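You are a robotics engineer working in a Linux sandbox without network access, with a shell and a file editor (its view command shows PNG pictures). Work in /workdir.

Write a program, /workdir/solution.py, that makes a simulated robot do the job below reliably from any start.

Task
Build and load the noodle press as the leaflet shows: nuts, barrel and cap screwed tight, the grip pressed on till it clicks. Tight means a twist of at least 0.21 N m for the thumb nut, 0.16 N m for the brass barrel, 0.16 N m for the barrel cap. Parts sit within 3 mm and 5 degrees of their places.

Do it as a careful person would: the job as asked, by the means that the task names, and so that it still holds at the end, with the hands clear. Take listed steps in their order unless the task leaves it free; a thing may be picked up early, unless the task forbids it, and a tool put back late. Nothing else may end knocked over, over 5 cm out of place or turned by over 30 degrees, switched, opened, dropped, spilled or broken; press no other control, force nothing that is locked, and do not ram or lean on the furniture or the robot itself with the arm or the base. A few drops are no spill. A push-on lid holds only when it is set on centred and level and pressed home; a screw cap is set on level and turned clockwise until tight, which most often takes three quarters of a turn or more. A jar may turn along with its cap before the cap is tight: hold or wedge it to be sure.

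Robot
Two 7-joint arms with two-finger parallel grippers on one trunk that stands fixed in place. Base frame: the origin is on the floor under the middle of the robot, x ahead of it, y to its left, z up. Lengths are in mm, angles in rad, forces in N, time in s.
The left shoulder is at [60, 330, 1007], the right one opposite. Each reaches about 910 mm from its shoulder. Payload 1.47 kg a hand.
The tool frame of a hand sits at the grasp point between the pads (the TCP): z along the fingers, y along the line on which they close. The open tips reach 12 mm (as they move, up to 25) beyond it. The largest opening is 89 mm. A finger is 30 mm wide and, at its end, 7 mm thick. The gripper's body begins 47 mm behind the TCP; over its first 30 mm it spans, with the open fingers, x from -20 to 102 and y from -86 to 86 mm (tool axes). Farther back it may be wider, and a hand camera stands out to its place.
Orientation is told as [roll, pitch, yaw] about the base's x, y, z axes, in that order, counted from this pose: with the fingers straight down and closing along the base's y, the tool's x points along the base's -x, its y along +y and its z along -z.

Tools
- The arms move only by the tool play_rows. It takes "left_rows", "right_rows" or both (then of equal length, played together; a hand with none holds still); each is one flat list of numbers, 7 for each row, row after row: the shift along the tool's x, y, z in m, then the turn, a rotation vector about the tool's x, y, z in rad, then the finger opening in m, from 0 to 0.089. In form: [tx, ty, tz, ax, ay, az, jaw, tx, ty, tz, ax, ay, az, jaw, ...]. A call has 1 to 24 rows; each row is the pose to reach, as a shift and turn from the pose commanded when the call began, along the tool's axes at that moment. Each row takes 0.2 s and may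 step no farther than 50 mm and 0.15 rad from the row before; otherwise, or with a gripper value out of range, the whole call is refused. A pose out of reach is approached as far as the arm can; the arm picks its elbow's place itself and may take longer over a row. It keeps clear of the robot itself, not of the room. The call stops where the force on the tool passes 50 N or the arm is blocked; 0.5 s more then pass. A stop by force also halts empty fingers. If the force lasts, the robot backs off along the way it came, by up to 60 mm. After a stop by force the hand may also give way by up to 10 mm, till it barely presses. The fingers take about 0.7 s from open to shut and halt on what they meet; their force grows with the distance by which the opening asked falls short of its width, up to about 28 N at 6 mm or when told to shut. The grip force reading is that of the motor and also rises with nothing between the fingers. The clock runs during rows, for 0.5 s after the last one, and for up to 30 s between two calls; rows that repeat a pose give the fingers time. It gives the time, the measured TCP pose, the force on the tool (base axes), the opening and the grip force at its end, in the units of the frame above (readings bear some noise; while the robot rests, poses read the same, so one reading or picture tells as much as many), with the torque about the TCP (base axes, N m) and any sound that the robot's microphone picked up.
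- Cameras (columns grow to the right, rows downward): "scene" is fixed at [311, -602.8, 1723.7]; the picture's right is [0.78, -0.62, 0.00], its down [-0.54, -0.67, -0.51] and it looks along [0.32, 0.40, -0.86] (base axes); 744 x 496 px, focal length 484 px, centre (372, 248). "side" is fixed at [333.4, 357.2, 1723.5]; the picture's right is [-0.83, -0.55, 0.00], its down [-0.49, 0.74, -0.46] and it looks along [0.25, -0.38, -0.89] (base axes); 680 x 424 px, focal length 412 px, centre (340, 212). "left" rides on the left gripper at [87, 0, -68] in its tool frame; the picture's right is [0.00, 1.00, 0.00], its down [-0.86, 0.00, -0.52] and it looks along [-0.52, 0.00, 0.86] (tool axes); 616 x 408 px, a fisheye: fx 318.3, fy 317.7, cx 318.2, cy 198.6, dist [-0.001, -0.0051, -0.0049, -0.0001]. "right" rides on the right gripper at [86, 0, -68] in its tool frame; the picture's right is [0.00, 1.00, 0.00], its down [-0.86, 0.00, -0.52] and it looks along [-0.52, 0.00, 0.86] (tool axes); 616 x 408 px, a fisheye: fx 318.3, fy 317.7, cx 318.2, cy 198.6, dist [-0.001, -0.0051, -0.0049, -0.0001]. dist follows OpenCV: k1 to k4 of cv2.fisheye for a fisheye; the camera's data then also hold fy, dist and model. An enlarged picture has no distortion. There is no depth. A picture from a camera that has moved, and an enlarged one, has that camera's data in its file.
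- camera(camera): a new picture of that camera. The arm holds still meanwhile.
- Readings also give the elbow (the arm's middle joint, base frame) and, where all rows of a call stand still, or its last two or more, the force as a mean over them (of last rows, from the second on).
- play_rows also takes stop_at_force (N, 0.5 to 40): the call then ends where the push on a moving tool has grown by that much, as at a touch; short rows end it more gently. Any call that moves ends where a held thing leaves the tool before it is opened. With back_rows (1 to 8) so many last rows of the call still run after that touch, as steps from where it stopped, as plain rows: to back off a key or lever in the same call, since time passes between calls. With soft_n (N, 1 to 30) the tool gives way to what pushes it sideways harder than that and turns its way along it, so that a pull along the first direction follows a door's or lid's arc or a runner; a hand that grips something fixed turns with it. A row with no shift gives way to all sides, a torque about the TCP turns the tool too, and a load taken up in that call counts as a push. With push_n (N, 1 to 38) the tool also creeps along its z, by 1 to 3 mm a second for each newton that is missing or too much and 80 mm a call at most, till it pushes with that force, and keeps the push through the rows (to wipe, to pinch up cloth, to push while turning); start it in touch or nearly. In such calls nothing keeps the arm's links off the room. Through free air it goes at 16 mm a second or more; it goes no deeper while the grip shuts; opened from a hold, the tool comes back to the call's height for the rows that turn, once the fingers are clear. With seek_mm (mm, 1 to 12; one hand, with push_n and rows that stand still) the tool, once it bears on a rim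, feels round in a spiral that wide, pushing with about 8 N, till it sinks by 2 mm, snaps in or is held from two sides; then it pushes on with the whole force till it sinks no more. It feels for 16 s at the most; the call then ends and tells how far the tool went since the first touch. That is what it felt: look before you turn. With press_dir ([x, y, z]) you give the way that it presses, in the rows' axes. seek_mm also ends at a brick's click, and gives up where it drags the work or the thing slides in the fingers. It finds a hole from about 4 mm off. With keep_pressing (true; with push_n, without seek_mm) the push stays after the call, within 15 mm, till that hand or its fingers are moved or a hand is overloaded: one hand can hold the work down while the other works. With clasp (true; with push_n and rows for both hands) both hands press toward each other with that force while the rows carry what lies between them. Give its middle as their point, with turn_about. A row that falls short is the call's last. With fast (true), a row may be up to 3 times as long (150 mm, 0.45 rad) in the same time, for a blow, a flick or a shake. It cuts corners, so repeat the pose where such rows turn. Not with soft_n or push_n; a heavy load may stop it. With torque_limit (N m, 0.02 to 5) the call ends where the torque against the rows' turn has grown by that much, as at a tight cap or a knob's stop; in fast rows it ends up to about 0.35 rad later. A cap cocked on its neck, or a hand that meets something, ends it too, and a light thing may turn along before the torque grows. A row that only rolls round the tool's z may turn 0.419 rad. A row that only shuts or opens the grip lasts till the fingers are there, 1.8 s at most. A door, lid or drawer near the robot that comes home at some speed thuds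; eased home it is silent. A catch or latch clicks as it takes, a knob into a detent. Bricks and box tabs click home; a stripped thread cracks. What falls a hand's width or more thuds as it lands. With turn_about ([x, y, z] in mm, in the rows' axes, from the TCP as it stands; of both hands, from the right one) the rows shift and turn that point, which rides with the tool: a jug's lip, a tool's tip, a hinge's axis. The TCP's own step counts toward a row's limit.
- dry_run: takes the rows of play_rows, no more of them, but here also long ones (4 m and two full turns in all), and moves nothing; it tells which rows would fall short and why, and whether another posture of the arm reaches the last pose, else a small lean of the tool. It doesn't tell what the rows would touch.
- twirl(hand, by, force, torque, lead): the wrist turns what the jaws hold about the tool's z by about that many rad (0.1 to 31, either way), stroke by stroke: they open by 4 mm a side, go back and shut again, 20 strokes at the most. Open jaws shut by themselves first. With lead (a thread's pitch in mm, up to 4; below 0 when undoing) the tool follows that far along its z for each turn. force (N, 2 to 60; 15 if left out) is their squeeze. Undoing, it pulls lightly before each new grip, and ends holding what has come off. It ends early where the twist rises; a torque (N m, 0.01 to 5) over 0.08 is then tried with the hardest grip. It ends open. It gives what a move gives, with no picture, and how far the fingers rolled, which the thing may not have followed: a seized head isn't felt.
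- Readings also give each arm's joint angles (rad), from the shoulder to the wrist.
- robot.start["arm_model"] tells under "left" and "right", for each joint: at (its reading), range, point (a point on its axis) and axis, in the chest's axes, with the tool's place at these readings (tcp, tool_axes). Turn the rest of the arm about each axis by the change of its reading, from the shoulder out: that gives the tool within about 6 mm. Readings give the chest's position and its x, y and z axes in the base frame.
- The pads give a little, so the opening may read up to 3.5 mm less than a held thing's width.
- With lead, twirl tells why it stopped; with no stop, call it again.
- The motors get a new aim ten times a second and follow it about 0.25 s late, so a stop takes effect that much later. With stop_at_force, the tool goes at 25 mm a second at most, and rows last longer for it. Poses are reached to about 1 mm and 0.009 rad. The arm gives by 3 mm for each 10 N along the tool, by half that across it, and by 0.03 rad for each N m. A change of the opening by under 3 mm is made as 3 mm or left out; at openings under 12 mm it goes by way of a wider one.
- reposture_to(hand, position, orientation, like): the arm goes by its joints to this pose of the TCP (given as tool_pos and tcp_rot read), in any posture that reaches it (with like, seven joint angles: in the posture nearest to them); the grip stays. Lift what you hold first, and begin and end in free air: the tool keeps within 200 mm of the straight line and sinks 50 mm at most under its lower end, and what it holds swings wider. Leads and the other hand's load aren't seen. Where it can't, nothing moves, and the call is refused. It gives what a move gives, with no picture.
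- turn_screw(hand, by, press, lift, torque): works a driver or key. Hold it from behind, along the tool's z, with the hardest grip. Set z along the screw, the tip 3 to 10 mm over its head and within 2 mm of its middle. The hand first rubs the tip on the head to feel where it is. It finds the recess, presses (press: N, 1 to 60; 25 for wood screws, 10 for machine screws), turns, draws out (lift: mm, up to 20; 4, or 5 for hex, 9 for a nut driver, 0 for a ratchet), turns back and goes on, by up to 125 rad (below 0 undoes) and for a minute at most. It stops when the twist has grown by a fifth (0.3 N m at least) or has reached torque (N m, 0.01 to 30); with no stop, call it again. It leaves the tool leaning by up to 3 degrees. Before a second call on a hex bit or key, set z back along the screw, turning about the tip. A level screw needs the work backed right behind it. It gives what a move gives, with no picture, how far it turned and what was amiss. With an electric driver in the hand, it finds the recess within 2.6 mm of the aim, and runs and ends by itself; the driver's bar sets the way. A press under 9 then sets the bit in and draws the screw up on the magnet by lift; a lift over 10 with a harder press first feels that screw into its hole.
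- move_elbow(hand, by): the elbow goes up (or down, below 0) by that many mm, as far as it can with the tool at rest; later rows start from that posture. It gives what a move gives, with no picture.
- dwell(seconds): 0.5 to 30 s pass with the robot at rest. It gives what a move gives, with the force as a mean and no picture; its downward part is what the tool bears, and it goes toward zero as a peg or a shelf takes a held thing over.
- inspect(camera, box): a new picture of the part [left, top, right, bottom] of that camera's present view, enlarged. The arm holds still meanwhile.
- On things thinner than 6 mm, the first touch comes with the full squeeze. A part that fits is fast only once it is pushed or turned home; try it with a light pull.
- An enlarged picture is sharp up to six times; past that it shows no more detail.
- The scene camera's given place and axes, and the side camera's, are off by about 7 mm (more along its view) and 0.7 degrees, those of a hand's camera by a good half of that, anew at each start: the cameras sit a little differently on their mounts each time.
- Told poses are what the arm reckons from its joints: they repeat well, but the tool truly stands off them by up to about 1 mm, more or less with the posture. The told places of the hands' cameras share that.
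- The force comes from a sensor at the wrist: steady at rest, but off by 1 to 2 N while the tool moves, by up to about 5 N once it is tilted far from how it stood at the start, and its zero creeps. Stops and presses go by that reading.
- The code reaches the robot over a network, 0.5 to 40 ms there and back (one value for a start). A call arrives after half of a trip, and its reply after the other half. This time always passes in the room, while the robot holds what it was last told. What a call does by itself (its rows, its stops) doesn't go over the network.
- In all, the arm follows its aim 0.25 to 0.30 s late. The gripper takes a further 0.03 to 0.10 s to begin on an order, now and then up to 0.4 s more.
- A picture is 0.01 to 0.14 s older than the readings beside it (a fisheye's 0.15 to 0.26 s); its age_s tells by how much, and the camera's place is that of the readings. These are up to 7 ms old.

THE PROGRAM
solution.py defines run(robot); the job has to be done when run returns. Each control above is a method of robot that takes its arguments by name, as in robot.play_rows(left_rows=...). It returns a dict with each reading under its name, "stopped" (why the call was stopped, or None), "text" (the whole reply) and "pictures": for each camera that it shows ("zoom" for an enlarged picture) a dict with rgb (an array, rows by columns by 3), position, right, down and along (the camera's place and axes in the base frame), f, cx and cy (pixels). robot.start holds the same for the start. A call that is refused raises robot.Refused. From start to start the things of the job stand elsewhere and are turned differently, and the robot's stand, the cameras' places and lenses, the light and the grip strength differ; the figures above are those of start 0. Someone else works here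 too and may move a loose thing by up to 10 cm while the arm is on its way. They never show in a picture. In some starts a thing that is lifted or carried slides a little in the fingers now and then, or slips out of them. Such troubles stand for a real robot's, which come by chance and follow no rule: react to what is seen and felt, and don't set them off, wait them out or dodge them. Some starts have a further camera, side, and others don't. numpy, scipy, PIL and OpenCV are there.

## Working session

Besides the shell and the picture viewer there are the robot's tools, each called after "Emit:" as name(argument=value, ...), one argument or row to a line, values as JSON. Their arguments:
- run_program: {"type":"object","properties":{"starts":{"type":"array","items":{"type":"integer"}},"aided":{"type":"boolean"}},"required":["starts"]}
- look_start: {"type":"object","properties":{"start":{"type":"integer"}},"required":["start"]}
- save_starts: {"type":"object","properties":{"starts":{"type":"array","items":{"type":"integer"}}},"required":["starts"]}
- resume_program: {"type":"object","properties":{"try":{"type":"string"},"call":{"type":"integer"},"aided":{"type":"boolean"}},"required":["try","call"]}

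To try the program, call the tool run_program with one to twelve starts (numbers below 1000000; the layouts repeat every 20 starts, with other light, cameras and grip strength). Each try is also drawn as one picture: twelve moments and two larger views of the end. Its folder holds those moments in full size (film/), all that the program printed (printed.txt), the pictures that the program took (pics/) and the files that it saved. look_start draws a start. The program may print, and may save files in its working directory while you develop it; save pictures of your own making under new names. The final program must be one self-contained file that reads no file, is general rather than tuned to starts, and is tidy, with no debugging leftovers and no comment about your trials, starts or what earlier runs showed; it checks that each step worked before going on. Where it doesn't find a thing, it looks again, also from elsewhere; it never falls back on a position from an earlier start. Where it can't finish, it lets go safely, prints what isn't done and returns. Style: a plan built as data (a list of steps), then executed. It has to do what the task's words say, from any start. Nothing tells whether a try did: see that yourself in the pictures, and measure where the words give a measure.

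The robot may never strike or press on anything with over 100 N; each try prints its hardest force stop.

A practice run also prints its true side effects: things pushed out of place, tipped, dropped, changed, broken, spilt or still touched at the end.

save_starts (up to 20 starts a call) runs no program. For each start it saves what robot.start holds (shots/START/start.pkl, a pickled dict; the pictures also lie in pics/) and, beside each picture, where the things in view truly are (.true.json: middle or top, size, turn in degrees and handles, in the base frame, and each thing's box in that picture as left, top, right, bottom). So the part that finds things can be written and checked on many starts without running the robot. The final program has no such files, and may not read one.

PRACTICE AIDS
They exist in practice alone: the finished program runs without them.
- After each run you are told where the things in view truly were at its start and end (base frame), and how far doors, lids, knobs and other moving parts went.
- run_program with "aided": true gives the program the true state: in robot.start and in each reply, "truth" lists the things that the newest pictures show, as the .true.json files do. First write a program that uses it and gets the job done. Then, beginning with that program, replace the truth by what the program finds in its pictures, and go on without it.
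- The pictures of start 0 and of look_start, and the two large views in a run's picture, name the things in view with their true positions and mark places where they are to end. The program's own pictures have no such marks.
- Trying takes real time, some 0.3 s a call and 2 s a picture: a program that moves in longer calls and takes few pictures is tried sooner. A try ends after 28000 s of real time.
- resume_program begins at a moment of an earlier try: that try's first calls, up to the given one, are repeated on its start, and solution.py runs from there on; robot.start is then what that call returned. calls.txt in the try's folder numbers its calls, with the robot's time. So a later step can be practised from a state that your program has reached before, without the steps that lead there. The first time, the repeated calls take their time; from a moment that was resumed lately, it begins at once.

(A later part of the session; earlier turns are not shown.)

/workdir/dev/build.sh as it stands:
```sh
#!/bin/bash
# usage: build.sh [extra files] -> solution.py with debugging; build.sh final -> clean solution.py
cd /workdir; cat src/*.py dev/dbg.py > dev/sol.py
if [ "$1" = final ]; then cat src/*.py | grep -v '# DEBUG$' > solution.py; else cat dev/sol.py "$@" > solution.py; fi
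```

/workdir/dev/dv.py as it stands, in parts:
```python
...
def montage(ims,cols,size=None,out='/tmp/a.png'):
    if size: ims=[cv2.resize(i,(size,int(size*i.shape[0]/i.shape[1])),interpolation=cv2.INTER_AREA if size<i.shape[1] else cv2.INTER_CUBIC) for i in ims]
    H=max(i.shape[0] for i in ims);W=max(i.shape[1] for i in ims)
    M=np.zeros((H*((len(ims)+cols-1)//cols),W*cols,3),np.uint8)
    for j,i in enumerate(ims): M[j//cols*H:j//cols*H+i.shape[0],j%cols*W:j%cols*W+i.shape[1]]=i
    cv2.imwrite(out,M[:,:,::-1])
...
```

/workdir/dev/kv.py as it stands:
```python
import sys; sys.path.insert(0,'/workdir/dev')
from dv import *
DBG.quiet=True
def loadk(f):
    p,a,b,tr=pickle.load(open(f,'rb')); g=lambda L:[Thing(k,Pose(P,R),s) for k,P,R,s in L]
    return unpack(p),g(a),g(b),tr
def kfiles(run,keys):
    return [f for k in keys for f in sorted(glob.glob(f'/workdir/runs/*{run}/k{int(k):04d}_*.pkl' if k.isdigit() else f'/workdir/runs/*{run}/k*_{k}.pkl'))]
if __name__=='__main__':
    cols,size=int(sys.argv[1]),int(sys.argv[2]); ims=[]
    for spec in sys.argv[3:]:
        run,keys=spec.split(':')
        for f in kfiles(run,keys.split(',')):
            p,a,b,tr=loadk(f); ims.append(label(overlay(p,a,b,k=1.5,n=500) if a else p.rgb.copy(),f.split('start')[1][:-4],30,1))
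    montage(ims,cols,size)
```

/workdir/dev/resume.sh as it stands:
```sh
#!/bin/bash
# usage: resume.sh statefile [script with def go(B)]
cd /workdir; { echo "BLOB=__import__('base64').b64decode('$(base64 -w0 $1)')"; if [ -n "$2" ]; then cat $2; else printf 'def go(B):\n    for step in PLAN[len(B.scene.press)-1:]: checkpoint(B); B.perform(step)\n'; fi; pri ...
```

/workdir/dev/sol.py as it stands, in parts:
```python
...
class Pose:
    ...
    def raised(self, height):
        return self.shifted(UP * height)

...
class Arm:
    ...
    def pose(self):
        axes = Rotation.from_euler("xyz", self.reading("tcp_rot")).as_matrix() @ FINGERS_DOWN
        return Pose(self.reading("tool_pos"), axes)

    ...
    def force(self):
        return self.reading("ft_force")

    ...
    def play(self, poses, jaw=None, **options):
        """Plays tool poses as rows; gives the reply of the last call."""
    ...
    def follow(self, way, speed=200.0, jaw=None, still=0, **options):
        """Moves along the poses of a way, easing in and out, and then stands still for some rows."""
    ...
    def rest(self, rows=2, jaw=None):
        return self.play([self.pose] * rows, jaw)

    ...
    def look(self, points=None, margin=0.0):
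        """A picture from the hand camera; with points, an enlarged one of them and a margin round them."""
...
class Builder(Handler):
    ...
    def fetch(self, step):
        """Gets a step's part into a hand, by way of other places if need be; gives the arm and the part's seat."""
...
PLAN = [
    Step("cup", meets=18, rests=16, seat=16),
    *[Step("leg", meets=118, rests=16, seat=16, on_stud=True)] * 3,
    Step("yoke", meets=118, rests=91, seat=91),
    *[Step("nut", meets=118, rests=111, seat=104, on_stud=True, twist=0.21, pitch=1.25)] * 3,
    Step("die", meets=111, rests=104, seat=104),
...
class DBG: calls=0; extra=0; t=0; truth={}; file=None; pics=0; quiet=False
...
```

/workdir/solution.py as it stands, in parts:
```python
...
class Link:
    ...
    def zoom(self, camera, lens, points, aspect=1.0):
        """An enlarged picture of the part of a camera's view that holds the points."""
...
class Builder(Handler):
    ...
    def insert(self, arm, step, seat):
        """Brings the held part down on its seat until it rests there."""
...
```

```bash
cd /workdir; grep -v "travel\|update" runs/014_start17/log.txt | cut -c1-230; ls runs/014_start17/state*
```

```text
[513 0s] ==== step 9
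[513 0s] pick barrel right cost 0 swing, tilt [0. 0.]
[517 1013s]   measure barrel [-0.5 -0.5] 0.55 (belief-truth [-0.5  1.1  0.5] z[740.0, 815.0] yaw 10.0 tilt 0)
[519 1016s]   measure barrel [-0.1 -0. ] 0.53 (belief-truth [-0.5  1.1  0.5] z[740.0, 815.0] yaw 10.0 tilt 0)
[521 1020s]   grasp barrel gap 48.8 grip 27.0 force [-0.7  0.8  0.7] off [0.41 0.04 0.6 ]
[522 1020s]   hold barrel gap 48.8 ahead/across/up [ 1.07 -0.61  0.44] turn [-0.32  0.58] q 0.75 (belief-truth [-0.5  1.2 -0.5] z[740.0, 815.0] yaw 11.0 tilt 0)
[525 1024s]   hold barrel gap 48.8 ahead/across/up [ 1.1  -0.67  0.24] turn [-0.33  0.77] q 0.73 (belief-truth [-0.2  0.1 -0.3] z[800.0, 875.0] yaw 11.0 tilt 0)
[527 1027s]   hold barrel gap 48.8 ahead/across/up [ 0.71 -0.49  0.19] turn [-0.39 -0.21] q 0.73 (belief-truth [-0.5  0.2  0.4] z[885.0, 961.0] yaw -12.0 tilt 1)
[529 1027s]   press [-0.79 -0.33] 0.55 -18.1 (belief-truth [-0.2  1.1  0. ] z[740.0, 858.0] yaw -138.0 tilt 0)
[530 1027s]   host yoke [0.74 0.24] 0.69
[535 1037s]   lower: above 7.1 aside [-0.16  0.06] push [-0.5 -0.3 -0.7]
[536 1038s]   lower: above 7.1 aside [-0.16  0.06] push [ 0.2 -0.2  0.9]
[537 1040s]   lower: above 7.1 aside [-0.16  0.06] push [ 0.3 -0.3  1.1]
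[537 1040s]   rests at [  0.34  -0.32 109.1 ] short 3.1
[540 1043s]   placed (belief-truth [-1.2  0.1 -0.4] z[849.0, 924.0] yaw -12.0 tilt 0)
[540 1043s] screw barrel right [  0. 280.]
[543 1048s]   measure barrel [0.4 0.4] 0.51 (belief-truth [-0.6  0.7 -0.4] z[849.0, 924.0] yaw -12.0 tilt 0)
[548 1063s]   stroke 4.9 gap 48.5 push [ 0.1 -0.3  0. ] [ 3.2 -4.   0.1] twist 0.04 [] (belief-truth [-0.6  0.7  1.6] z[847.0, 922.0] yaw 71.0 tilt 0)
[554 1079s]   stroke 9.8 gap 48.8 push [ 0.  -0.1 -0.1] [-0.7 -2.6 -0.3] twist 0.03 [] (belief-truth [-0.4  0.4  2.4] z[846.0, 921.0] yaw 150.0 tilt 0)
[560 1094s]   stroke 14.7 gap 48.1 push [-0.1  0.   0.2] [0.5 0.3 0.1] twist 0.01 [] (belief-truth [-0.4  0.3  2.3] z[844.0, 919.0] yaw -130.0 tilt 0)
[564 1103s]    > play_rows stopped in row 8 (right hand): the torque grew by the amount asked; the commanded pose is now the measured one
[572 1109s]   tight after 15.7 [0.   0.18 0.2  0.23 0.26 0.26 0.29 0.27 0.3 ]
[575 1112s]   screwed (belief-truth [-0.6  0.7 -0.5] z[844.0, 919.0] yaw 169.0 tilt 0) (belief-truth [0.4 1.7 0. ] z[740.0, 858.0] yaw -138.0 tilt 0)
[575 1112s] ==== step 10
[575 1112s] pick dough right cost 0 swing, tilt [0. 0.]
[578 1117s]   measure dough [-0.1  0. ] 0.9 (belief-truth [-0.5  0.7  0.4] z[740.0, 775.0] yaw -19.0 tilt 0)
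[580 1120s]   measure dough [0.1 0.5] 0.9 (belief-truth [-0.3  1.2  0.4] z[740.0, 775.0] yaw -19.0 tilt 0)
[582 1122s]   grasp dough gap 35.9 grip 0.7 force [-0.7  1.4  1. ] off [ 0.25 -0.49  0.26]
[583 1122s]   hold dough gap 35.9 ahead/across/up [-0.   -0.01 -0.26] turn [0.49 0.2 ] q 0.65 (belief-truth [ 0.   1.4 -0.7] z[740.0, 775.0] yaw -19.0 tilt 0)
[586 1126s]   hold dough gap 35.9 ahead/across/up [-0.33 -0.3   0.04] turn [ 0.29 -0.  ] q 0.65 (belief-truth [-0.2  1.1 -0.3] z[800.0, 835.0] yaw -19.0 tilt 0)
[588 1130s]   hold dough gap 35.9 ahead/across/up [-0.38 -0.31 -0.31] turn [-0.35 -0.22] q 0.66 (belief-truth [-0.5  0.5 -0.8] z[944.0, 979.0] yaw 23.0 tilt 0)
[590 1130s]   press [-0.43 -0.15] 0.57 -18.2 (belief-truth [0.  0.9 0. ] z[740.0, 858.0] yaw -138.0 tilt 0)
[591 1130s]   host barrel [0.02 0.13] 0.57
[596 1139s]   lower: above 7.7 aside [-0.27  0.43] push [ 0.  -0.1  0. ]
[597 1141s]   lower: above 0.4 aside [-0.07 -0.27] push [-0.3 -0.1 -0.1]
[597 1141s]   rests at [ -0.19  -0.16 164.4 ] short -3.6
[600 1144s]   placed (belief-truth [-1.   0.9 -0.6] z[860.0, 895.0] yaw 22.0 tilt 0)
[600 1144s] ==== step 11
[600 1144s] pick plunger right cost 0 swing, tilt [10.  0.]
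[603 1146s]   measure plunger [0.1 0.3] 0.66 (belief-truth [0.3 0.1 0.5] z[740.0, 827.0] yaw -49.0 tilt 0)
[605 1149s]   measure plunger [0.2 0.2] 0.69 (belief-truth [0.4 0.3 0.5] z[740.0, 827.0] yaw -49.0 tilt 0)
[607 1152s]   grasp plunger gap 10.7 grip 27.5 force [-1.   1.1  1.4] off [ 0.6  -0.38  0.79]
[608 1152s]   hold plunger gap 10.7 ahead/across/up [-0.08  0.03  1.08] turn [ 0.39 -0.9 ] q 0.58 (belief-truth [-0.5  0.5 -0.5] z[740.0, 827.0] yaw -49.0 tilt 0)
[611 1156s]   hold plunger gap 10.7 ahead/across/up [ 0.7  -0.28  0.87] turn [-0.54  2.25] q 0.5 (belief-truth [-0.2 -0.2 -0.2] z[800.0, 887.0] yaw -49.0 tilt 0)
[613 1159s]   hold plunger gap 10.7 ahead/across/up [0.24 0.19 0.7 ] turn [-0.06 -0.14] q 0.55 (belief-truth [0.1 0.4 0.2] z[944.0, 1031.0] yaw -68.0 tilt 1)
[615 1159s]   press [-0.09 -0.29] 0.58 -18.2 (belief-truth [0.2 0.7 0. ] z[740.0, 858.0] yaw -138.0 tilt 0)
[616 1159s]   host barrel [-0.03  0.11] 0.58
[621 1169s]   lower: above 8.3 aside [-0.31  0.26] push [ 0.1 -0.5  0. ]
[622 1170s]   lower: above 3.6 aside [-0.31  0.56] push [ 0.4 -0.1  0.5]
[622 1170s]   rests at [  0.64   0.2  154.6 ] short -0.4
[625 1174s]   placed (belief-truth [ 0.2 -0.3 -0.5] z[895.0, 982.0] yaw -68.0 tilt 0)
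[625 1174s] ==== step 12
[625 1174s] pick cap right cost 23 swing, tilt [-30.   0.]
[628 1178s]   measure cap [-0.   0.5] 0.8 (belief-truth [-0.   0.8  0. ] z[740.0, 756.0] yaw -24.0 tilt 0)
[630 1182s]   measure cap [-0.1  0.3] 0.75 (belief-truth [-0.1  1.1  0. ] z[740.0, 756.0] yaw -24.0 tilt 0)
[632 1184s]   grasp cap gap 55.9 grip 26.8 force [-1.7  1.4  1.7] off [0.59 0.11 0.08]
[633 1184s]   hold cap gap 55.9 ahead/across/up [-0.78  0.36 -0.65] turn [ 0.24 -0.73] q 0.84 (belief-truth [-0.2  1.   0. ] z[740.0, 756.0] yaw -24.0 tilt 0)
[636 1188s]   hold cap gap 55.9 ahead/across/up [-0.28 -0.04 -0.37] turn [0.16 0.53] q 0.82 (belief-truth [-0.3  1.4 -0.3] z[799.0, 816.0] yaw -24.0 tilt 0)
[638 1192s]   hold cap gap 55.9 ahead/across/up [-0.03 -0.41 -0.52] turn [0.4  0.52] q 0.82 (belief-truth [-0.5  0.2 -0.2] z[1007.0, 1023.0] yaw 28.0 tilt 0)
[640 1192s]   press [-0.28 -0.15] 0.58 -18.1 (belief-truth [0.3 0.8 0. ] z[740.0, 858.0] yaw -138.0 tilt 0)
[641 1192s]   host plunger [-0.36  0.5 ] 0.54
[646 1202s]   lower: above 45.9 aside [-0.31  0.18] push [-0.1  0.2 -0.1]
[647 1204s]   lower: above 15.5 aside [ 0.09 -0.02] push [0.  0.2 0.1]
[648 1205s]   lower: above 8.1 aside [-0.11 -0.12] push [0.1 0.8 0. ]
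[649 1206s]   lower: above 6.5 aside [ 0.29 -0.02] push [ 0.5  0.6 -0.7]
[650 1208s]   lower: above 6.5 aside [ 0.29 -0.02] push [0.3 0.5 1.9]
[651 1209s]   lower: above 6.5 aside [ 0.29 -0.02] push [0.  0.9 1.8]
[651 1209s]   rests at [  0.31   0.07 175.5 ] short 2.5
[654 1212s]   placed (belief-truth [-0.7 -0.2  0.5] z[915.0, 931.0] yaw 28.0 tilt 0)
[654 1212s] screw cap right [  0. 280.]
[657 1218s]   measure cap [0.7 0.4] 0.73 (belief-truth [-0.5  0.7  0.5] z[915.0, 931.0] yaw 28.0 tilt 0)
[662 1232s]   stroke 4.9 gap 55.9 push [ 0.4 -0.1  0.2] [ 1.9 -3.4  0.2] twist 0.03 [] (belief-truth [-0.5  0.7  1.5] z[914.0, 930.0] yaw 108.0 tilt 0)
[668 1247s]   stroke 9.8 gap 55.1 push [ 0.3 -0.2  0.2] [ 0.7 -2.4  0.2] twist 0.03 [] (belief-truth [-0.4  0.5  2.3] z[912.0, 928.0] yaw -172.0 tilt 0)
[674 1263s]   stroke 14.7 gap 52.2 push [-0.4  0.2  2.4] [-0.1 -0.7  2.4] twist 0.03 [] (belief-truth [-0.3  0.3  3.2] z[910.0, 926.0] yaw -95.0 tilt 0)
[678 1272s]    > play_rows stopped in row 7 (right hand): the torque grew by the amount asked; the commanded pose is now the measured one
[688 1280s]   tight after 15.7 [ 0.    0.13 -0.01 -0.03 -0.13  0.16  0.19  0.22  0.23  0.28  0.3 ]
[691 1284s]   screwed (belief-truth [-0.5  0.7  1. ] z[910.0, 926.0] yaw -147.0 tilt 0) (belief-truth [0.5 1.7 0. ] z[740.0, 858.0] yaw -138.0 tilt 0)
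[691 1284s] ==== step 13
[691 1284s] pick grip right cost 0 swing, tilt [0. 0.]
[694 1289s]   measure grip [-0.4  0.2] 0.83 (belief-truth [0.2 1.1 0.5] z[740.0, 771.0] yaw 48.0 tilt 0)
[696 1292s]   measure grip [-0.2  0.6] 0.82 (belief-truth [-0.   1.7  0.5] z[740.0, 771.0] yaw 48.0 tilt 0)
[698 1296s]   grasp grip gap 43.7 grip 26.6 force [-1.   1.3  1.1] off [ 0.54  0.19 -0.28]
[699 1296s]   hold grip gap 43.7 ahead/across/up [ 0.22 -0.25  0.69] turn [ 0.24 -0.36] q 0.76 (belief-truth [-0.2  1.5 -0.5] z[740.0, 771.0] yaw 47.0 tilt 0)
[702 1299s]   hold grip gap 43.7 ahead/across/up [ 0.17 -0.45  0.51] turn [ 0.12 -0.62] q 0.82 (belief-truth [-0.5  1.   0.1] z[800.0, 832.0] yaw 47.0 tilt 0)
[704 1304s]   hold grip gap 43.7 ahead/across/up [ 0.6  -0.54  0.28] turn [ 0.28 -0.33] q 0.72 (belief-truth [-0.7  0.2 -0.4] z[1009.0, 1040.0] yaw 89.0 tilt 0)
[706 1304s]   press [0.09 0.02] 0.54 -18.1 (belief-truth [0.5 1.  0. ] z[740.0, 858.0] yaw -138.0 tilt 0)
[707 1304s]   host plunger [-0.78  0.29] 0.0
[712 1313s]   lower: above 8.1 aside [-0.07 -0.72] push [ 0.2  0.1 -0.1]
[713 1315s]   lower: above 0.4 aside [0.13 0.48] push [-0.6  0.   1.5]
[713 1315s]   rests at [  0.26   0.02 230.4 ] short -3.6
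[714 1316s]     push [ 478.  -505.6 1002.3] [-1.3  1.1  3.2]
[715 1317s]     push [ 477.7 -505.4 1001.4] [-1.5  1.1  3.9]
[716 1318s]     push [ 477.9 -505.7 1000.3] [-1.4  1.4  4.5]
[717 1319s]     push [ 478.  -505.5  999.5] [-1.7  1.4  5.3]
[718 1320s]     push [ 478.4 -505.5  998.6] [-1.7  1.5  6.3]
[719 1321s]     push [ 478.6 -505.7  998.2] [-1.7  1.5  7.3]
[720 1322s]     push [ 479.  -505.9  997.9] [-2.1  1.4  9.2]
[721 1322s]     push [ 478.8 -505.9  996.9] [-1.7  1.8 10.2]
[722 1323s]     push [ 479.1 -506.   995.9] [-2.6  1.9 11. ]
[723 1324s]     push [ 478.7 -506.   995.1] [-2.4  2.1 11.4]
[724 1325s]     push [ 478.9 -506.2  994.3] [-3.2  2.2 12.5]
[725 1326s]     push [ 478.9 -506.1  993.7] [-3.5  2.8 13.4]
runs/014_start17/state09_513.pkl
runs/014_start17/state10_575.pkl
runs/014_start17/state11_600.pkl
runs/014_start17/state12_625.pkl
runs/014_start17/state13_691.pkl
```

View /workdir/runs/014_start17/film.png

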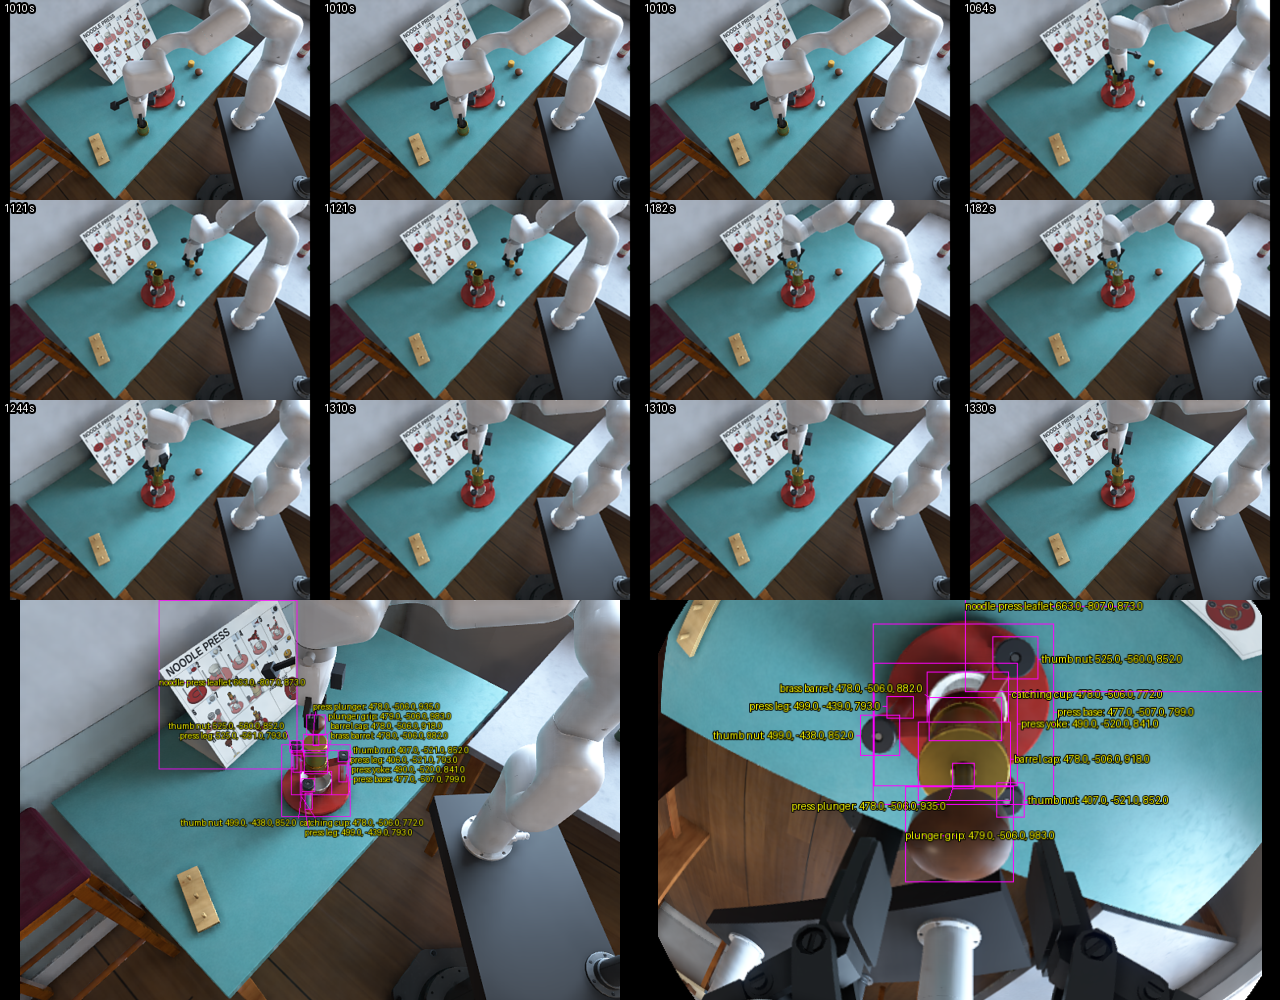

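```bash
cd /workdir; ls pics runs/002_start0 runs/002_start0/pics | head -80; tail -22 runs/014_start17/calls.txt | cut -c1-200
```

```text
pics:

runs/002_start0:
calls.txt
film
film.png
pics
printed.txt
solution.py

runs/002_start0/pics:
000_left.json
000_left.png
000_right.json
000_right.png
000_scene.json
000_scene.png
000_side.json
000_side.png
001_zoom.json
001_zoom.png
002_zoom.json
002_zoom.png
003_zoom.json
003_zoom.png
004_zoom.json
004_zoom.png
005_zoom.json
005_zoom.png
706 1304.9 s inspect
707 1306.1 s inspect
708 1308.1 s play_rows
709 1309.9 s play_rows
710 1311.0 s play_rows
711 1312.2 s play_rows
712 1313.1 s play_rows
713 1314.9 s play_rows
714 1315.8 s play_rows
715 1316.8 s play_rows
716 1317.7 s play_rows
717 1318.7 s play_rows
718 1319.6 s play_rows
719 1320.6 s play_rows
720 1321.5 s play_rows
721 1322.5 s play_rows
722 1323.4 s play_rows
723 1324.4 s play_rows
724 1325.3 s play_rows
725 1326.3 s play_rows
726 1328.5 s play_rows
727 1330.5 s play_rows
```

```bash
cd /workdir; cat > /tmp/v.py <<'E'
import sys; sys.path.insert(0,'/workdir/dev')
from kv import *
fs=sorted(glob.glob('/workdir/runs/002_start0/pics/*zoom.png')); print(fs)
montage([cv2.imread(f)[:,:,::-1].copy() for f in fs[:6]],2,744)
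E
python /tmp/v.py; ls runs/003_start0/pics runs/004_start0/pics | grep png | tr '\n' ' '; echo 'def run(robot): pass' > solution.py
```

```text
['/workdir/runs/002_start0/pics/001_zoom.png', '/workdir/runs/002_start0/pics/002_zoom.png', '/workdir/runs/002_start0/pics/003_zoom.png', '/workdir/runs/002_start0/pics/004_zoom.png', '/workdir/runs/002_start0/pics/005_zoom.png']
000_left.png 000_right.png 000_scene.png 000_side.png 009_right.png 010_left.png 012_right.png 013_zoom.png 016_right.png 017_zoom.png 019_left.png 020_zoom.png 023_left.png 024_zoom.png 026_right.png 027_zoom.png 029_right.png 030_zoom.png 033_right.png 034_zoom.png 036_left.png 037_zoom.png 040_right.png 041_zoom.png 043_right.png 044_zoom.png 046_right.png 047_zoom.png 000_left.png 000_right.png 000_scene.png 000_side.png 018_zoom.png 020_zoom.png 043_zoom.png 045_zoom.png 064_zoom.png 067_zoom.png 086_zoom.png 088_zoom.png 106_zoom.png 109_zoom.png 126_zoom.png 128_zoom.png 146_zoom.png 148_zoom.png 165_zoom.png 167_zoom.png 184_zoom.png 186_zoom.png 188_zoom.png 190_zoom.png 191_zoom.png 208_zoom.png 210_zoom.png 
```

View /tmp/a.png

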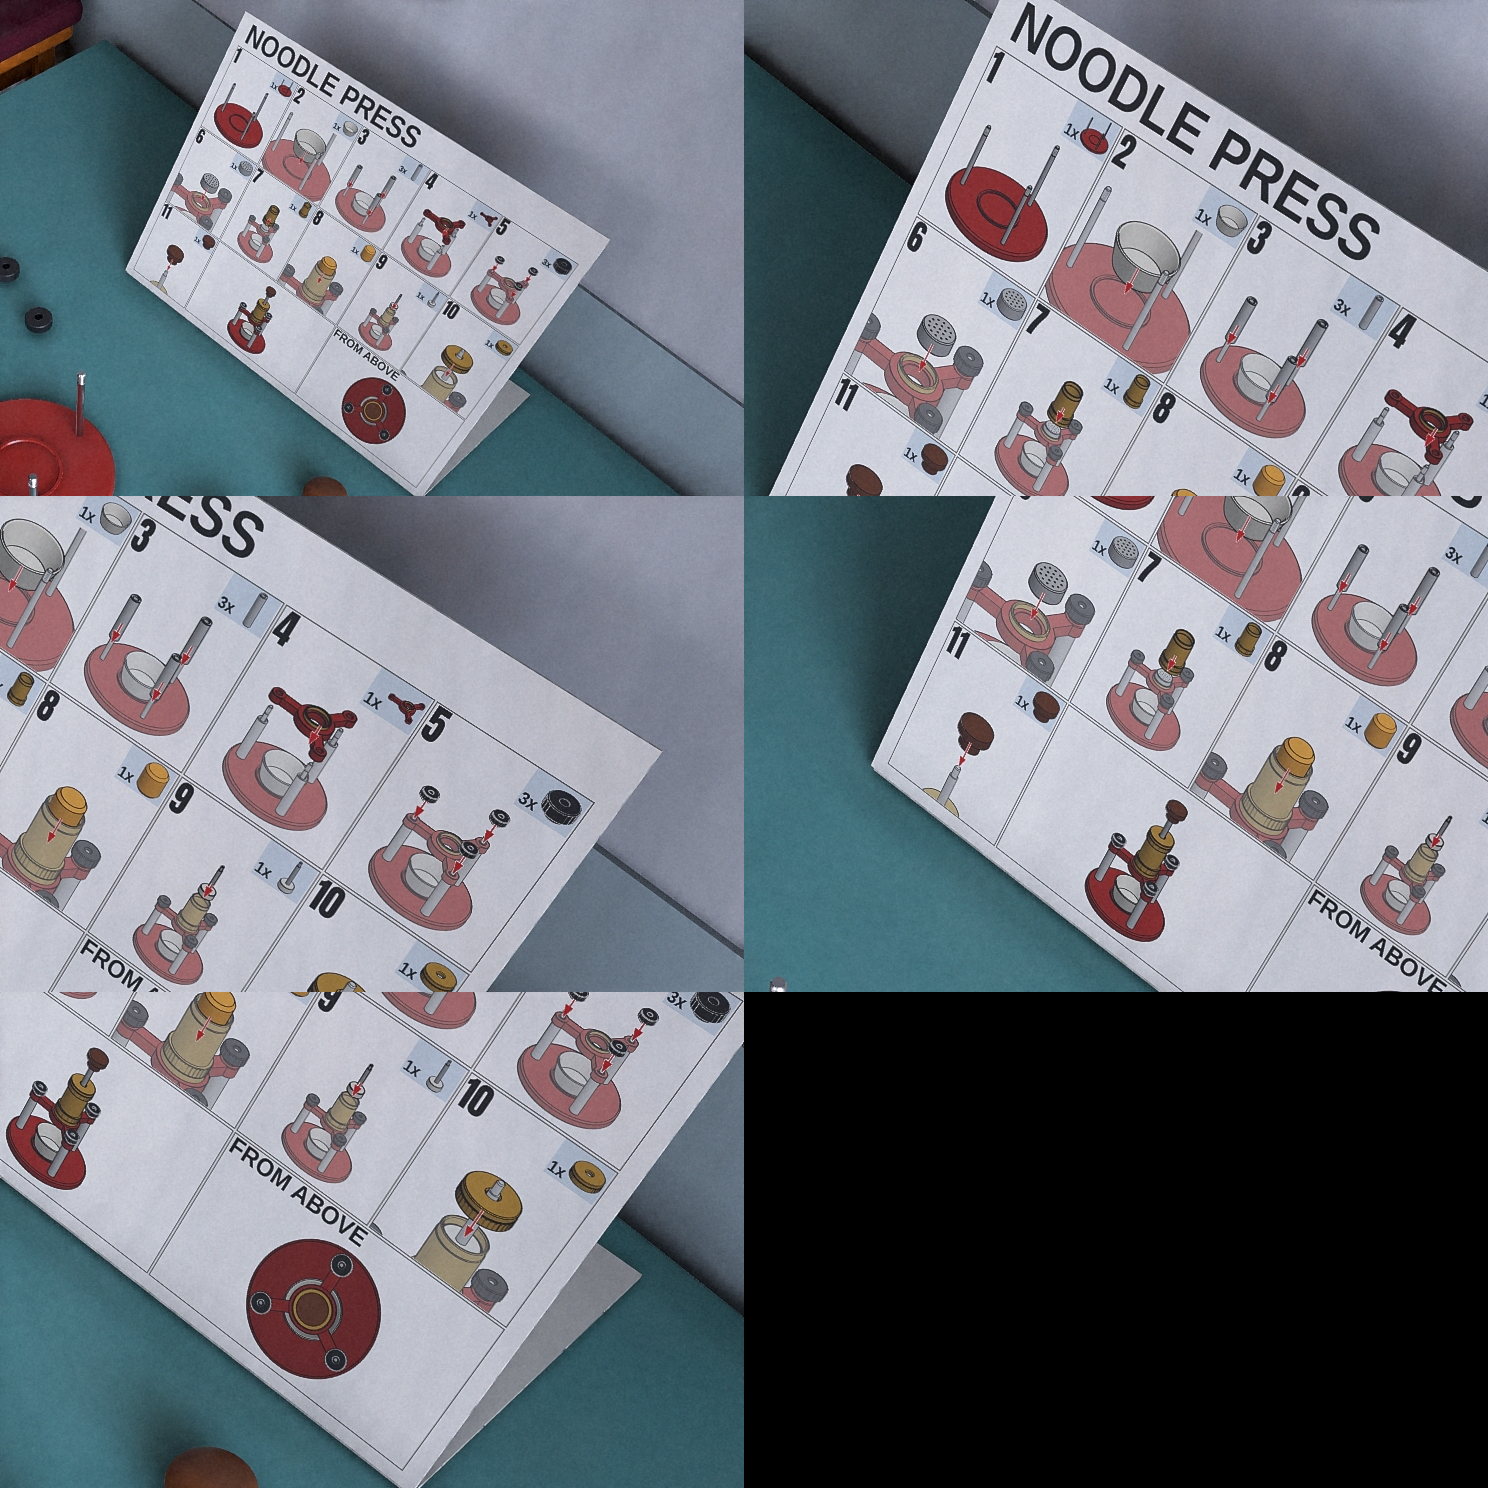

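```bash
cd /workdir; cat > /tmp/g.py <<'E'
def go(B):
    step=PLAN[-1]
    arm,seat=B.fetch(step); thing=arm.held
    B.insert(arm,step,seat)
    arm.look()
    for t in DBG.truth:
        if t['name'] in('dough roll','press plunger','plunger grip'): print(t)
    arm.rest(1,60)
    arm.look()
    for t in DBG.truth:
        if t['name'] in('dough roll','press plunger','plunger grip'): print(t)
E
dev/resume.sh runs/014_start17/state13_691.pkl /tmp/g.py
```

```text
runs/014_start17/state13_691.pkl
```

Emit:
resume_program(
  try="014_start17",
  call=691,
  aided=true,
)

```text
start 17: the program ran to its end; ended at 1317 s after 27 calls; force stops 0; side effects: none; picture: runs/015_start17/film.png
truly, at the start (base frame, mm): press base middle [477.0, -507.0, 799.0], turned -138.0 degrees; catching cup middle [608.0, -611.0, 756.0], turned 139.0 degrees; press yoke middle [663.0, -354.0, 750.0], turned -84.0 degrees; press leg middle [741.0, -168.0, 787.0], turned -155.0 degrees; press leg middle [762.0, -214.0, 787.0], turned -155.0 degrees; press leg middle [783.0, -259.0, 787.0], turned -155.0 degrees; noodle die middle [332.0, -626.0, 748.0], turned -155.0 degrees; dough roll middle [271.0, -701.0, 757.0], turned -19.0 degrees; press plunger middle [360.0, -431.0, 783.0], turned -49.0 degrees; thumb nut middle [505.0, -311.0, 748.0], turned -8.0 degrees; thumb nut middle [572.0, -243.0, 748.0], turned -12.0 degrees; thumb nut middle [624.0, -197.0, 748.0], turned 44.0 degrees; brass barrel middle [152.0, -777.0, 767.0], turned 34.0 degrees; barrel cap middle [503.0, -713.0, 748.0], turned -24.0 degrees; plunger grip middle [236.0, -634.0, 755.0], turned 48.0 degrees
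truly, at the end (base frame, mm): press base middle [477.0, -507.0, 799.0], turned -138.0 degrees; catching cup middle [478.0, -506.0, 772.0], turned 11.0 degrees; press yoke middle [490.0, -520.0, 841.0], turned -138.0 degrees; press leg middle [406.0, -521.0, 793.0], turned -144.0 degrees; press leg middle [525.0, -561.0, 793.0], turned -146.0 degrees; press leg middle [499.0, -439.0, 793.0], turned -176.0 degrees; dough roll middle [478.0, -507.0, 878.0], turned 22.0 degrees; press plunger middle [477.0, -506.0, 939.0], turned -68.0 degrees; thumb nut middle [499.0, -438.0, 852.0], turned -39.0 degrees; thumb nut middle [407.0, -521.0, 852.0], turned -62.0 degrees; thumb nut middle [525.0, -560.0, 852.0], turned -7.0 degrees; brass barrel middle [478.0, -506.0, 882.0], turned 169.0 degrees; barrel cap middle [478.0, -506.0, 918.0], turned -147.0 degrees; plunger grip middle [477.0, -506.0, 987.0], turned 89.0 degrees; noodle press leaflet middle [663.0, -807.0, 873.0], turned -130.0 degrees
{'name': 'dough roll', 'centre': [478.0, -507.0, 877.0], 'size': [37.0, 37.0, 35.0], 'yaw': 22.0, 'tilt': 1, 'foot_top_z': [859.0, 895.0]}
{'name': 'press plunger', 'centre': [478.0, -507.0, 938.0], 'size': [40.0, 40.0, 87.0], 'yaw': -68.0, 'tilt': 1, 'foot_top_z': [894.0, 982.0]}
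{'name': 'plunger grip', 'centre': [479.0, -507.0, 986.0], 'size': [44.0, 44.0, 31.0], 'yaw': 89.0, 'tilt': 0, 'foot_top_z': [971.0, 1002.0]}
{'name': 'dough roll', 'centre': [478.0, -507.0, 878.0], 'size': [37.0, 37.0, 35.0], 'yaw': 22.0, 'tilt': 0, 'foot_top_z': [860.0, 895.0]}
{'name': 'press plunger', 'centre': [477.0, -506.0, 939.0], 'size': [40.0, 40.0, 87.0], 'yaw': -68.0, 'tilt': 0, 'foot_top_z': [895.0, 982.0]}
{'name': 'plunger grip', 'centre': [477.0, -506.0, 987.0], 'size': [44.0, 44.0, 31.0], 'yaw': 89.0, 'tilt': 0, 'foot_top_z': [971.0, 1002.0]}
```

```bash
cd /workdir; cat > /tmp/g.py <<'E'
def tr(arm):
    arm.look()
    return [t['foot_top_z'] for t in DBG.truth if t['name'] in('dough roll','press plunger','plunger grip')]
def go(B):
    step=PLAN[-1]
    arm,seat=B.fetch(step); thing=arm.held
    B.insert(arm,step,seat)
    r=arm.rest(2); print(list(r)); print(r['text'][:1500])
    P=arm.pose
    arm.play([P.raised(5)]*3); print('pull',arm.force,tr(arm))
    for d in (0,4,7,10,13,16,20,24,28,32):
        r=arm.follow([P.raised(-d)],20,still=2)
        print(d,(arm.pose.p-P.p),arm.force,tr(arm),r['stopped'],[l for l in r['text'].split('\n') if 'click' in l or 'sound' in l])
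        if arm.force[2]>36: break
    arm.follow([P.raised(2)],20,still=3); print('pull',arm.force,tr(arm))
    arm.rest(1,60); print(tr(arm))
E
dev/resume.sh runs/014_start17/state13_691.pkl /tmp/g.py
```

```text
runs/014_start17/state13_691.pkl
```

Emit:
resume_program(
  try="014_start17",
  call=691,
  aided=true,
)

```text
start 17: the program ran to its end; ended at 1337 s after 52 calls; force stops 0; side effects: press grip on the floor; picture: runs/016_start17/film.png
truly, at the start (base frame, mm): press base middle [477.0, -507.0, 799.0], turned -138.0 degrees; catching cup middle [608.0, -611.0, 756.0], turned 139.0 degrees; press yoke middle [663.0, -354.0, 750.0], turned -84.0 degrees; press leg middle [741.0, -168.0, 787.0], turned -155.0 degrees; press leg middle [762.0, -214.0, 787.0], turned -155.0 degrees; press leg middle [783.0, -259.0, 787.0], turned -155.0 degrees; noodle die middle [332.0, -626.0, 748.0], turned -155.0 degrees; dough roll middle [271.0, -701.0, 757.0], turned -19.0 degrees; press plunger middle [360.0, -431.0, 783.0], turned -49.0 degrees; thumb nut middle [505.0, -311.0, 748.0], turned -8.0 degrees; thumb nut middle [572.0, -243.0, 748.0], turned -12.0 degrees; thumb nut middle [624.0, -197.0, 748.0], turned 44.0 degrees; brass barrel middle [152.0, -777.0, 767.0], turned 34.0 degrees; barrel cap middle [503.0, -713.0, 748.0], turned -24.0 degrees; plunger grip middle [236.0, -634.0, 755.0], turned 48.0 degrees
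truly, at the end (base frame, mm): press base middle [477.0, -507.0, 799.0], turned -138.0 degrees; catching cup middle [478.0, -506.0, 772.0], turned 11.0 degrees; press yoke middle [490.0, -520.0, 841.0], turned -138.0 degrees; press leg middle [406.0, -521.0, 793.0], turned -144.0 degrees; press leg middle [525.0, -561.0, 793.0], turned -146.0 degrees; press leg middle [499.0, -439.0, 793.0], turned -176.0 degrees; press plunger middle [477.0, -507.0, 937.0], turned -73.0 degrees; thumb nut middle [499.0, -438.0, 852.0], turned -39.0 degrees; thumb nut middle [407.0, -521.0, 852.0], turned -62.0 degrees; thumb nut middle [525.0, -560.0, 852.0], turned -7.0 degrees; brass barrel middle [478.0, -506.0, 882.0], turned 169.0 degrees; barrel cap middle [478.0, -506.0, 918.0], turned -147.0 degrees; plunger grip middle [686.0, -269.0, 763.0], turned 164.0 degrees; noodle press leaflet middle [663.0, -807.0, 873.0], turned -130.0 degrees
['stopped', 'text', 'time_s', 'left_tool_pos', 'left_tcp_rot', 'left_ft_force', 'left_mean force', 'left_torque', 'left_finger_gap', 'left_gripper_force', 'left_joint angles', 'left_elbow', 'right_tool_pos', 'right_tcp_rot', 'right_ft_force', 'right_mean force', 'right_torque', 'right_finger_gap', 'right_gripper_force', 'right_joint angles', 'right_elbow', "right joints allow a turn about the tool's z of", 'chest position', 'chest axes', 'truth', 'pictures']
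time_s: 1318.0
left_tool_pos: [433.7, 399.0, 1100.0]
left_tcp_rot: [-0.002, 0.0, -2.964]
left_ft_force: [0.5, -0.1, -0.1]
left_mean force: [0.57, -0.13, -0.16]
left_torque: [0.03, 0.06, 0.01]
left_finger_gap: 88.8
left_gripper_force: 0.1
left_joint angles: [-0.175, -0.326, -0.005, 1.99, -0.003, 1.478, -0.002]
left_elbow: [16.1, 323.1, 1301.0]
right_tool_pos: [477.6, -506.0, 1003.5]
right_tcp_rot: [-0.002, 0.0, 2.833]
right_ft_force: [-1.3, 1.0, 2.3]
right_mean force: [-1.33, 1.03, 2.27]
right_torque: [-0.16, -0.11, 0.0]
right_finger_gap: 43.7
right_gripper_force: 26.9
right_joint angles: [-0.325, -0.077, -0.073, 2.021, -0.003, 1.197, -0.087]
right_elbow: [87.0, -342.9, 1303.1]
right joints allow a turn about the tool's z of: [3.142, -2.967]
chest position: [0.1, 0.0, 1006.9]
chest axes: [[1.0, 0.0, 0.0], [0.0, 1.0, 0.0], [0.0, 0.0, 1.0]]
pull [-0.9  1.3  1.3] [[895.0, 982.0], [974.0, 1006.0]]
0 [ 0.3 -0.2  0.6] [-1.   1.2  2.2] [[894.0, 982.0], [971.0, 1002.0]] None []
4 [ 0.3 -0.1 -2.7] [-1.3  1.3  3.6] [[891.0, 978.0], [967.0, 999.0]] None []
7 [ 0.3  0.  -5.4] [-1.5  1.2  7.2] [[889.0, 976.0], [965.0, 996.0]] None []
10 [ 0.6  0.1 -7.6] [-1.4  0.9 10.7] [[887.0, 974.0], [962.0, 994.0]] None []
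13 [ 1.2 -0.3 -5.4] [-3.1  1.7 21.1] [[890.0, 977.0], [965.0, 997.0]] None []
16 [  1.5  -0.6 -14.7] [-1.   1.7 22.1] [[892.0, 980.0], [967.0, 999.0]] None []
20 [ -0.6  -0.3 -20.4] [-0.8  1.6 21.9] [[893.0, 980.0], [968.0, 999.0]] None []
24 [  0.6   0.2 -23.3] [-1.1  0.8 22.2] [[893.0, 980.0], [968.0, 999.0]] None []
28 [ -4.3   1.  -41.5] [-0.4  1.3  4.2] [[892.0, 980.0], [968.0, 999.0]] None []
32 [ -0.6  -0.1 -33.8] [-3.3  1.3 -0.3] [[900.0, 988.0], [975.0, 1007.0]] None []
pull [-1.1  1.   0.8] [[893.0, 980.0], [1015.0, 1048.0]]
[[893.0, 980.0], [734.0, 793.0]]
```

```bash
cd /workdir; tail -22 runs/016_start17/log.txt | cut -c1-400; cat > /tmp/v.py <<'E'
import sys; sys.path.insert(0,'/workdir/dev')
from kv import *
fs=sorted(glob.glob('/workdir/runs/016_start17/pics/*right.png')); print(fs)
montage([cv2.imread(f)[60:380,170:470,::-1].copy() for f in fs[-13:]],5,300)
E
python /tmp/v.py
```

```text
[693 0s] pick grip right cost 0 swing, tilt [0. 0.]
[695 1291s]   travel right [ 237. -632.  873.] joints [-0.68 -0.29 -0.36  2.61 -0.14  0.8   0.11] off [-0.9  0.6 -0.2]
[696 1291s]   update base [0.1 0. ] 0.77
[696 1291s]   update grip [-0.4 -0.8] 0.83
[697 1291s]   measure grip [-0.2  0.3] 0.84 (belief-truth [0.1 1.1 0.5] z[740.0, 771.0] yaw 48.0 tilt 0)
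[698 1294s]   travel right [ 236. -633.  799.] joints [-0.65 -0.07 -0.4   2.68 -0.05  0.53  0.04] off [0.1 0.2 0.1]
[699 1294s]   measure grip [0.1 0.8] 0.82 (belief-truth [0.2 1.9 0.5] z[740.0, 771.0] yaw 48.0 tilt 0)
[701 1298s]   grasp grip gap 43.7 grip 26.7 force [-0.9  1.2  1.4] off [0.45 0.14 0.02]
[702 1298s]   hold grip gap 43.7 ahead/across/up [ 0.3  -0.41  0.61] turn [ 0.23 -0.14] q 0.75 (belief-truth [-0.   1.7 -0.5] z[740.0, 771.0] yaw 47.0 tilt 0)
[705 1301s]   hold grip gap 43.7 ahead/across/up [-0.09  0.29  0.34] turn [0.08 0.93] q 0.81 (belief-truth [0.1 1.2 0.5] z[799.0, 831.0] yaw 48.0 tilt 0)
[706 1306s]   travel right [ 459. -499. 1042.] joints [-0.33 -0.16 -0.07  2.   -0.01  1.3  -0.08] off [-0.3  0.1  0. ]
[707 1306s]   hold grip gap 43.7 ahead/across/up [ 0.27 -0.56  0.63] turn [ 0.1  -0.56] q 0.72 (belief-truth [-0.9  1.1 -0.5] z[1009.0, 1040.0] yaw 89.0 tilt 0)
[708 1306s]   update base [-0.  -0.7] 0.72
[709 1306s]   press [0.01 0.18] 0.55 -18.1 (belief-truth [0.5 1.2 0. ] z[740.0, 858.0] yaw -138.0 tilt 0)
[710 1306s]   host plunger [-0.85  0.31] 0.0
[715 1316s]   lower: above 7.9 aside [0.21 0.31] push [-0.3 -0.3  0.2]
[716 1317s]   lower: above 0.5 aside [-0.39 -0.29] push [-0.6 -0.2  1.8]
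[716 1317s]   rests at [ -0.16   0.22 230.5 ] short -3.5
[728 1326s]    > play_rows heard: snap
[740 1336s]    > play_rows heard: pop
[742 1337s]    > play_rows heard: thud
['/workdir/runs/016_start17/pics/753_right.png', '/workdir/runs/016_start17/pics/758_right.png', '/workdir/runs/016_start17/pics/770_right.png', '/workdir/runs/016_start17/pics/781_right.png', '/workdir/runs/016_start17/pics/783_right.png', '/workdir/runs/016_start17/pics/785_right.png', '/workdir/runs/016_start17/pics/787_right.png', '/workdir/runs/016_start17/pics/789_right.png', '/workdir/runs/016_start17/pics/791_right.png', '/workdir/runs/016_start17/pics/793_right.png', '/workdir/runs/016_start17/pics/795_right.png', '/workdir/runs/016_start17/pics/797_right.png', '/workdir/runs/016_start17/pics/799_right.png', '/workdir/runs/016_start17/pics/801_right.png', '/workdir/runs/016_start17/pics/803_right.png', '/workdir/runs/016_start17/pics/805_right.png']
```

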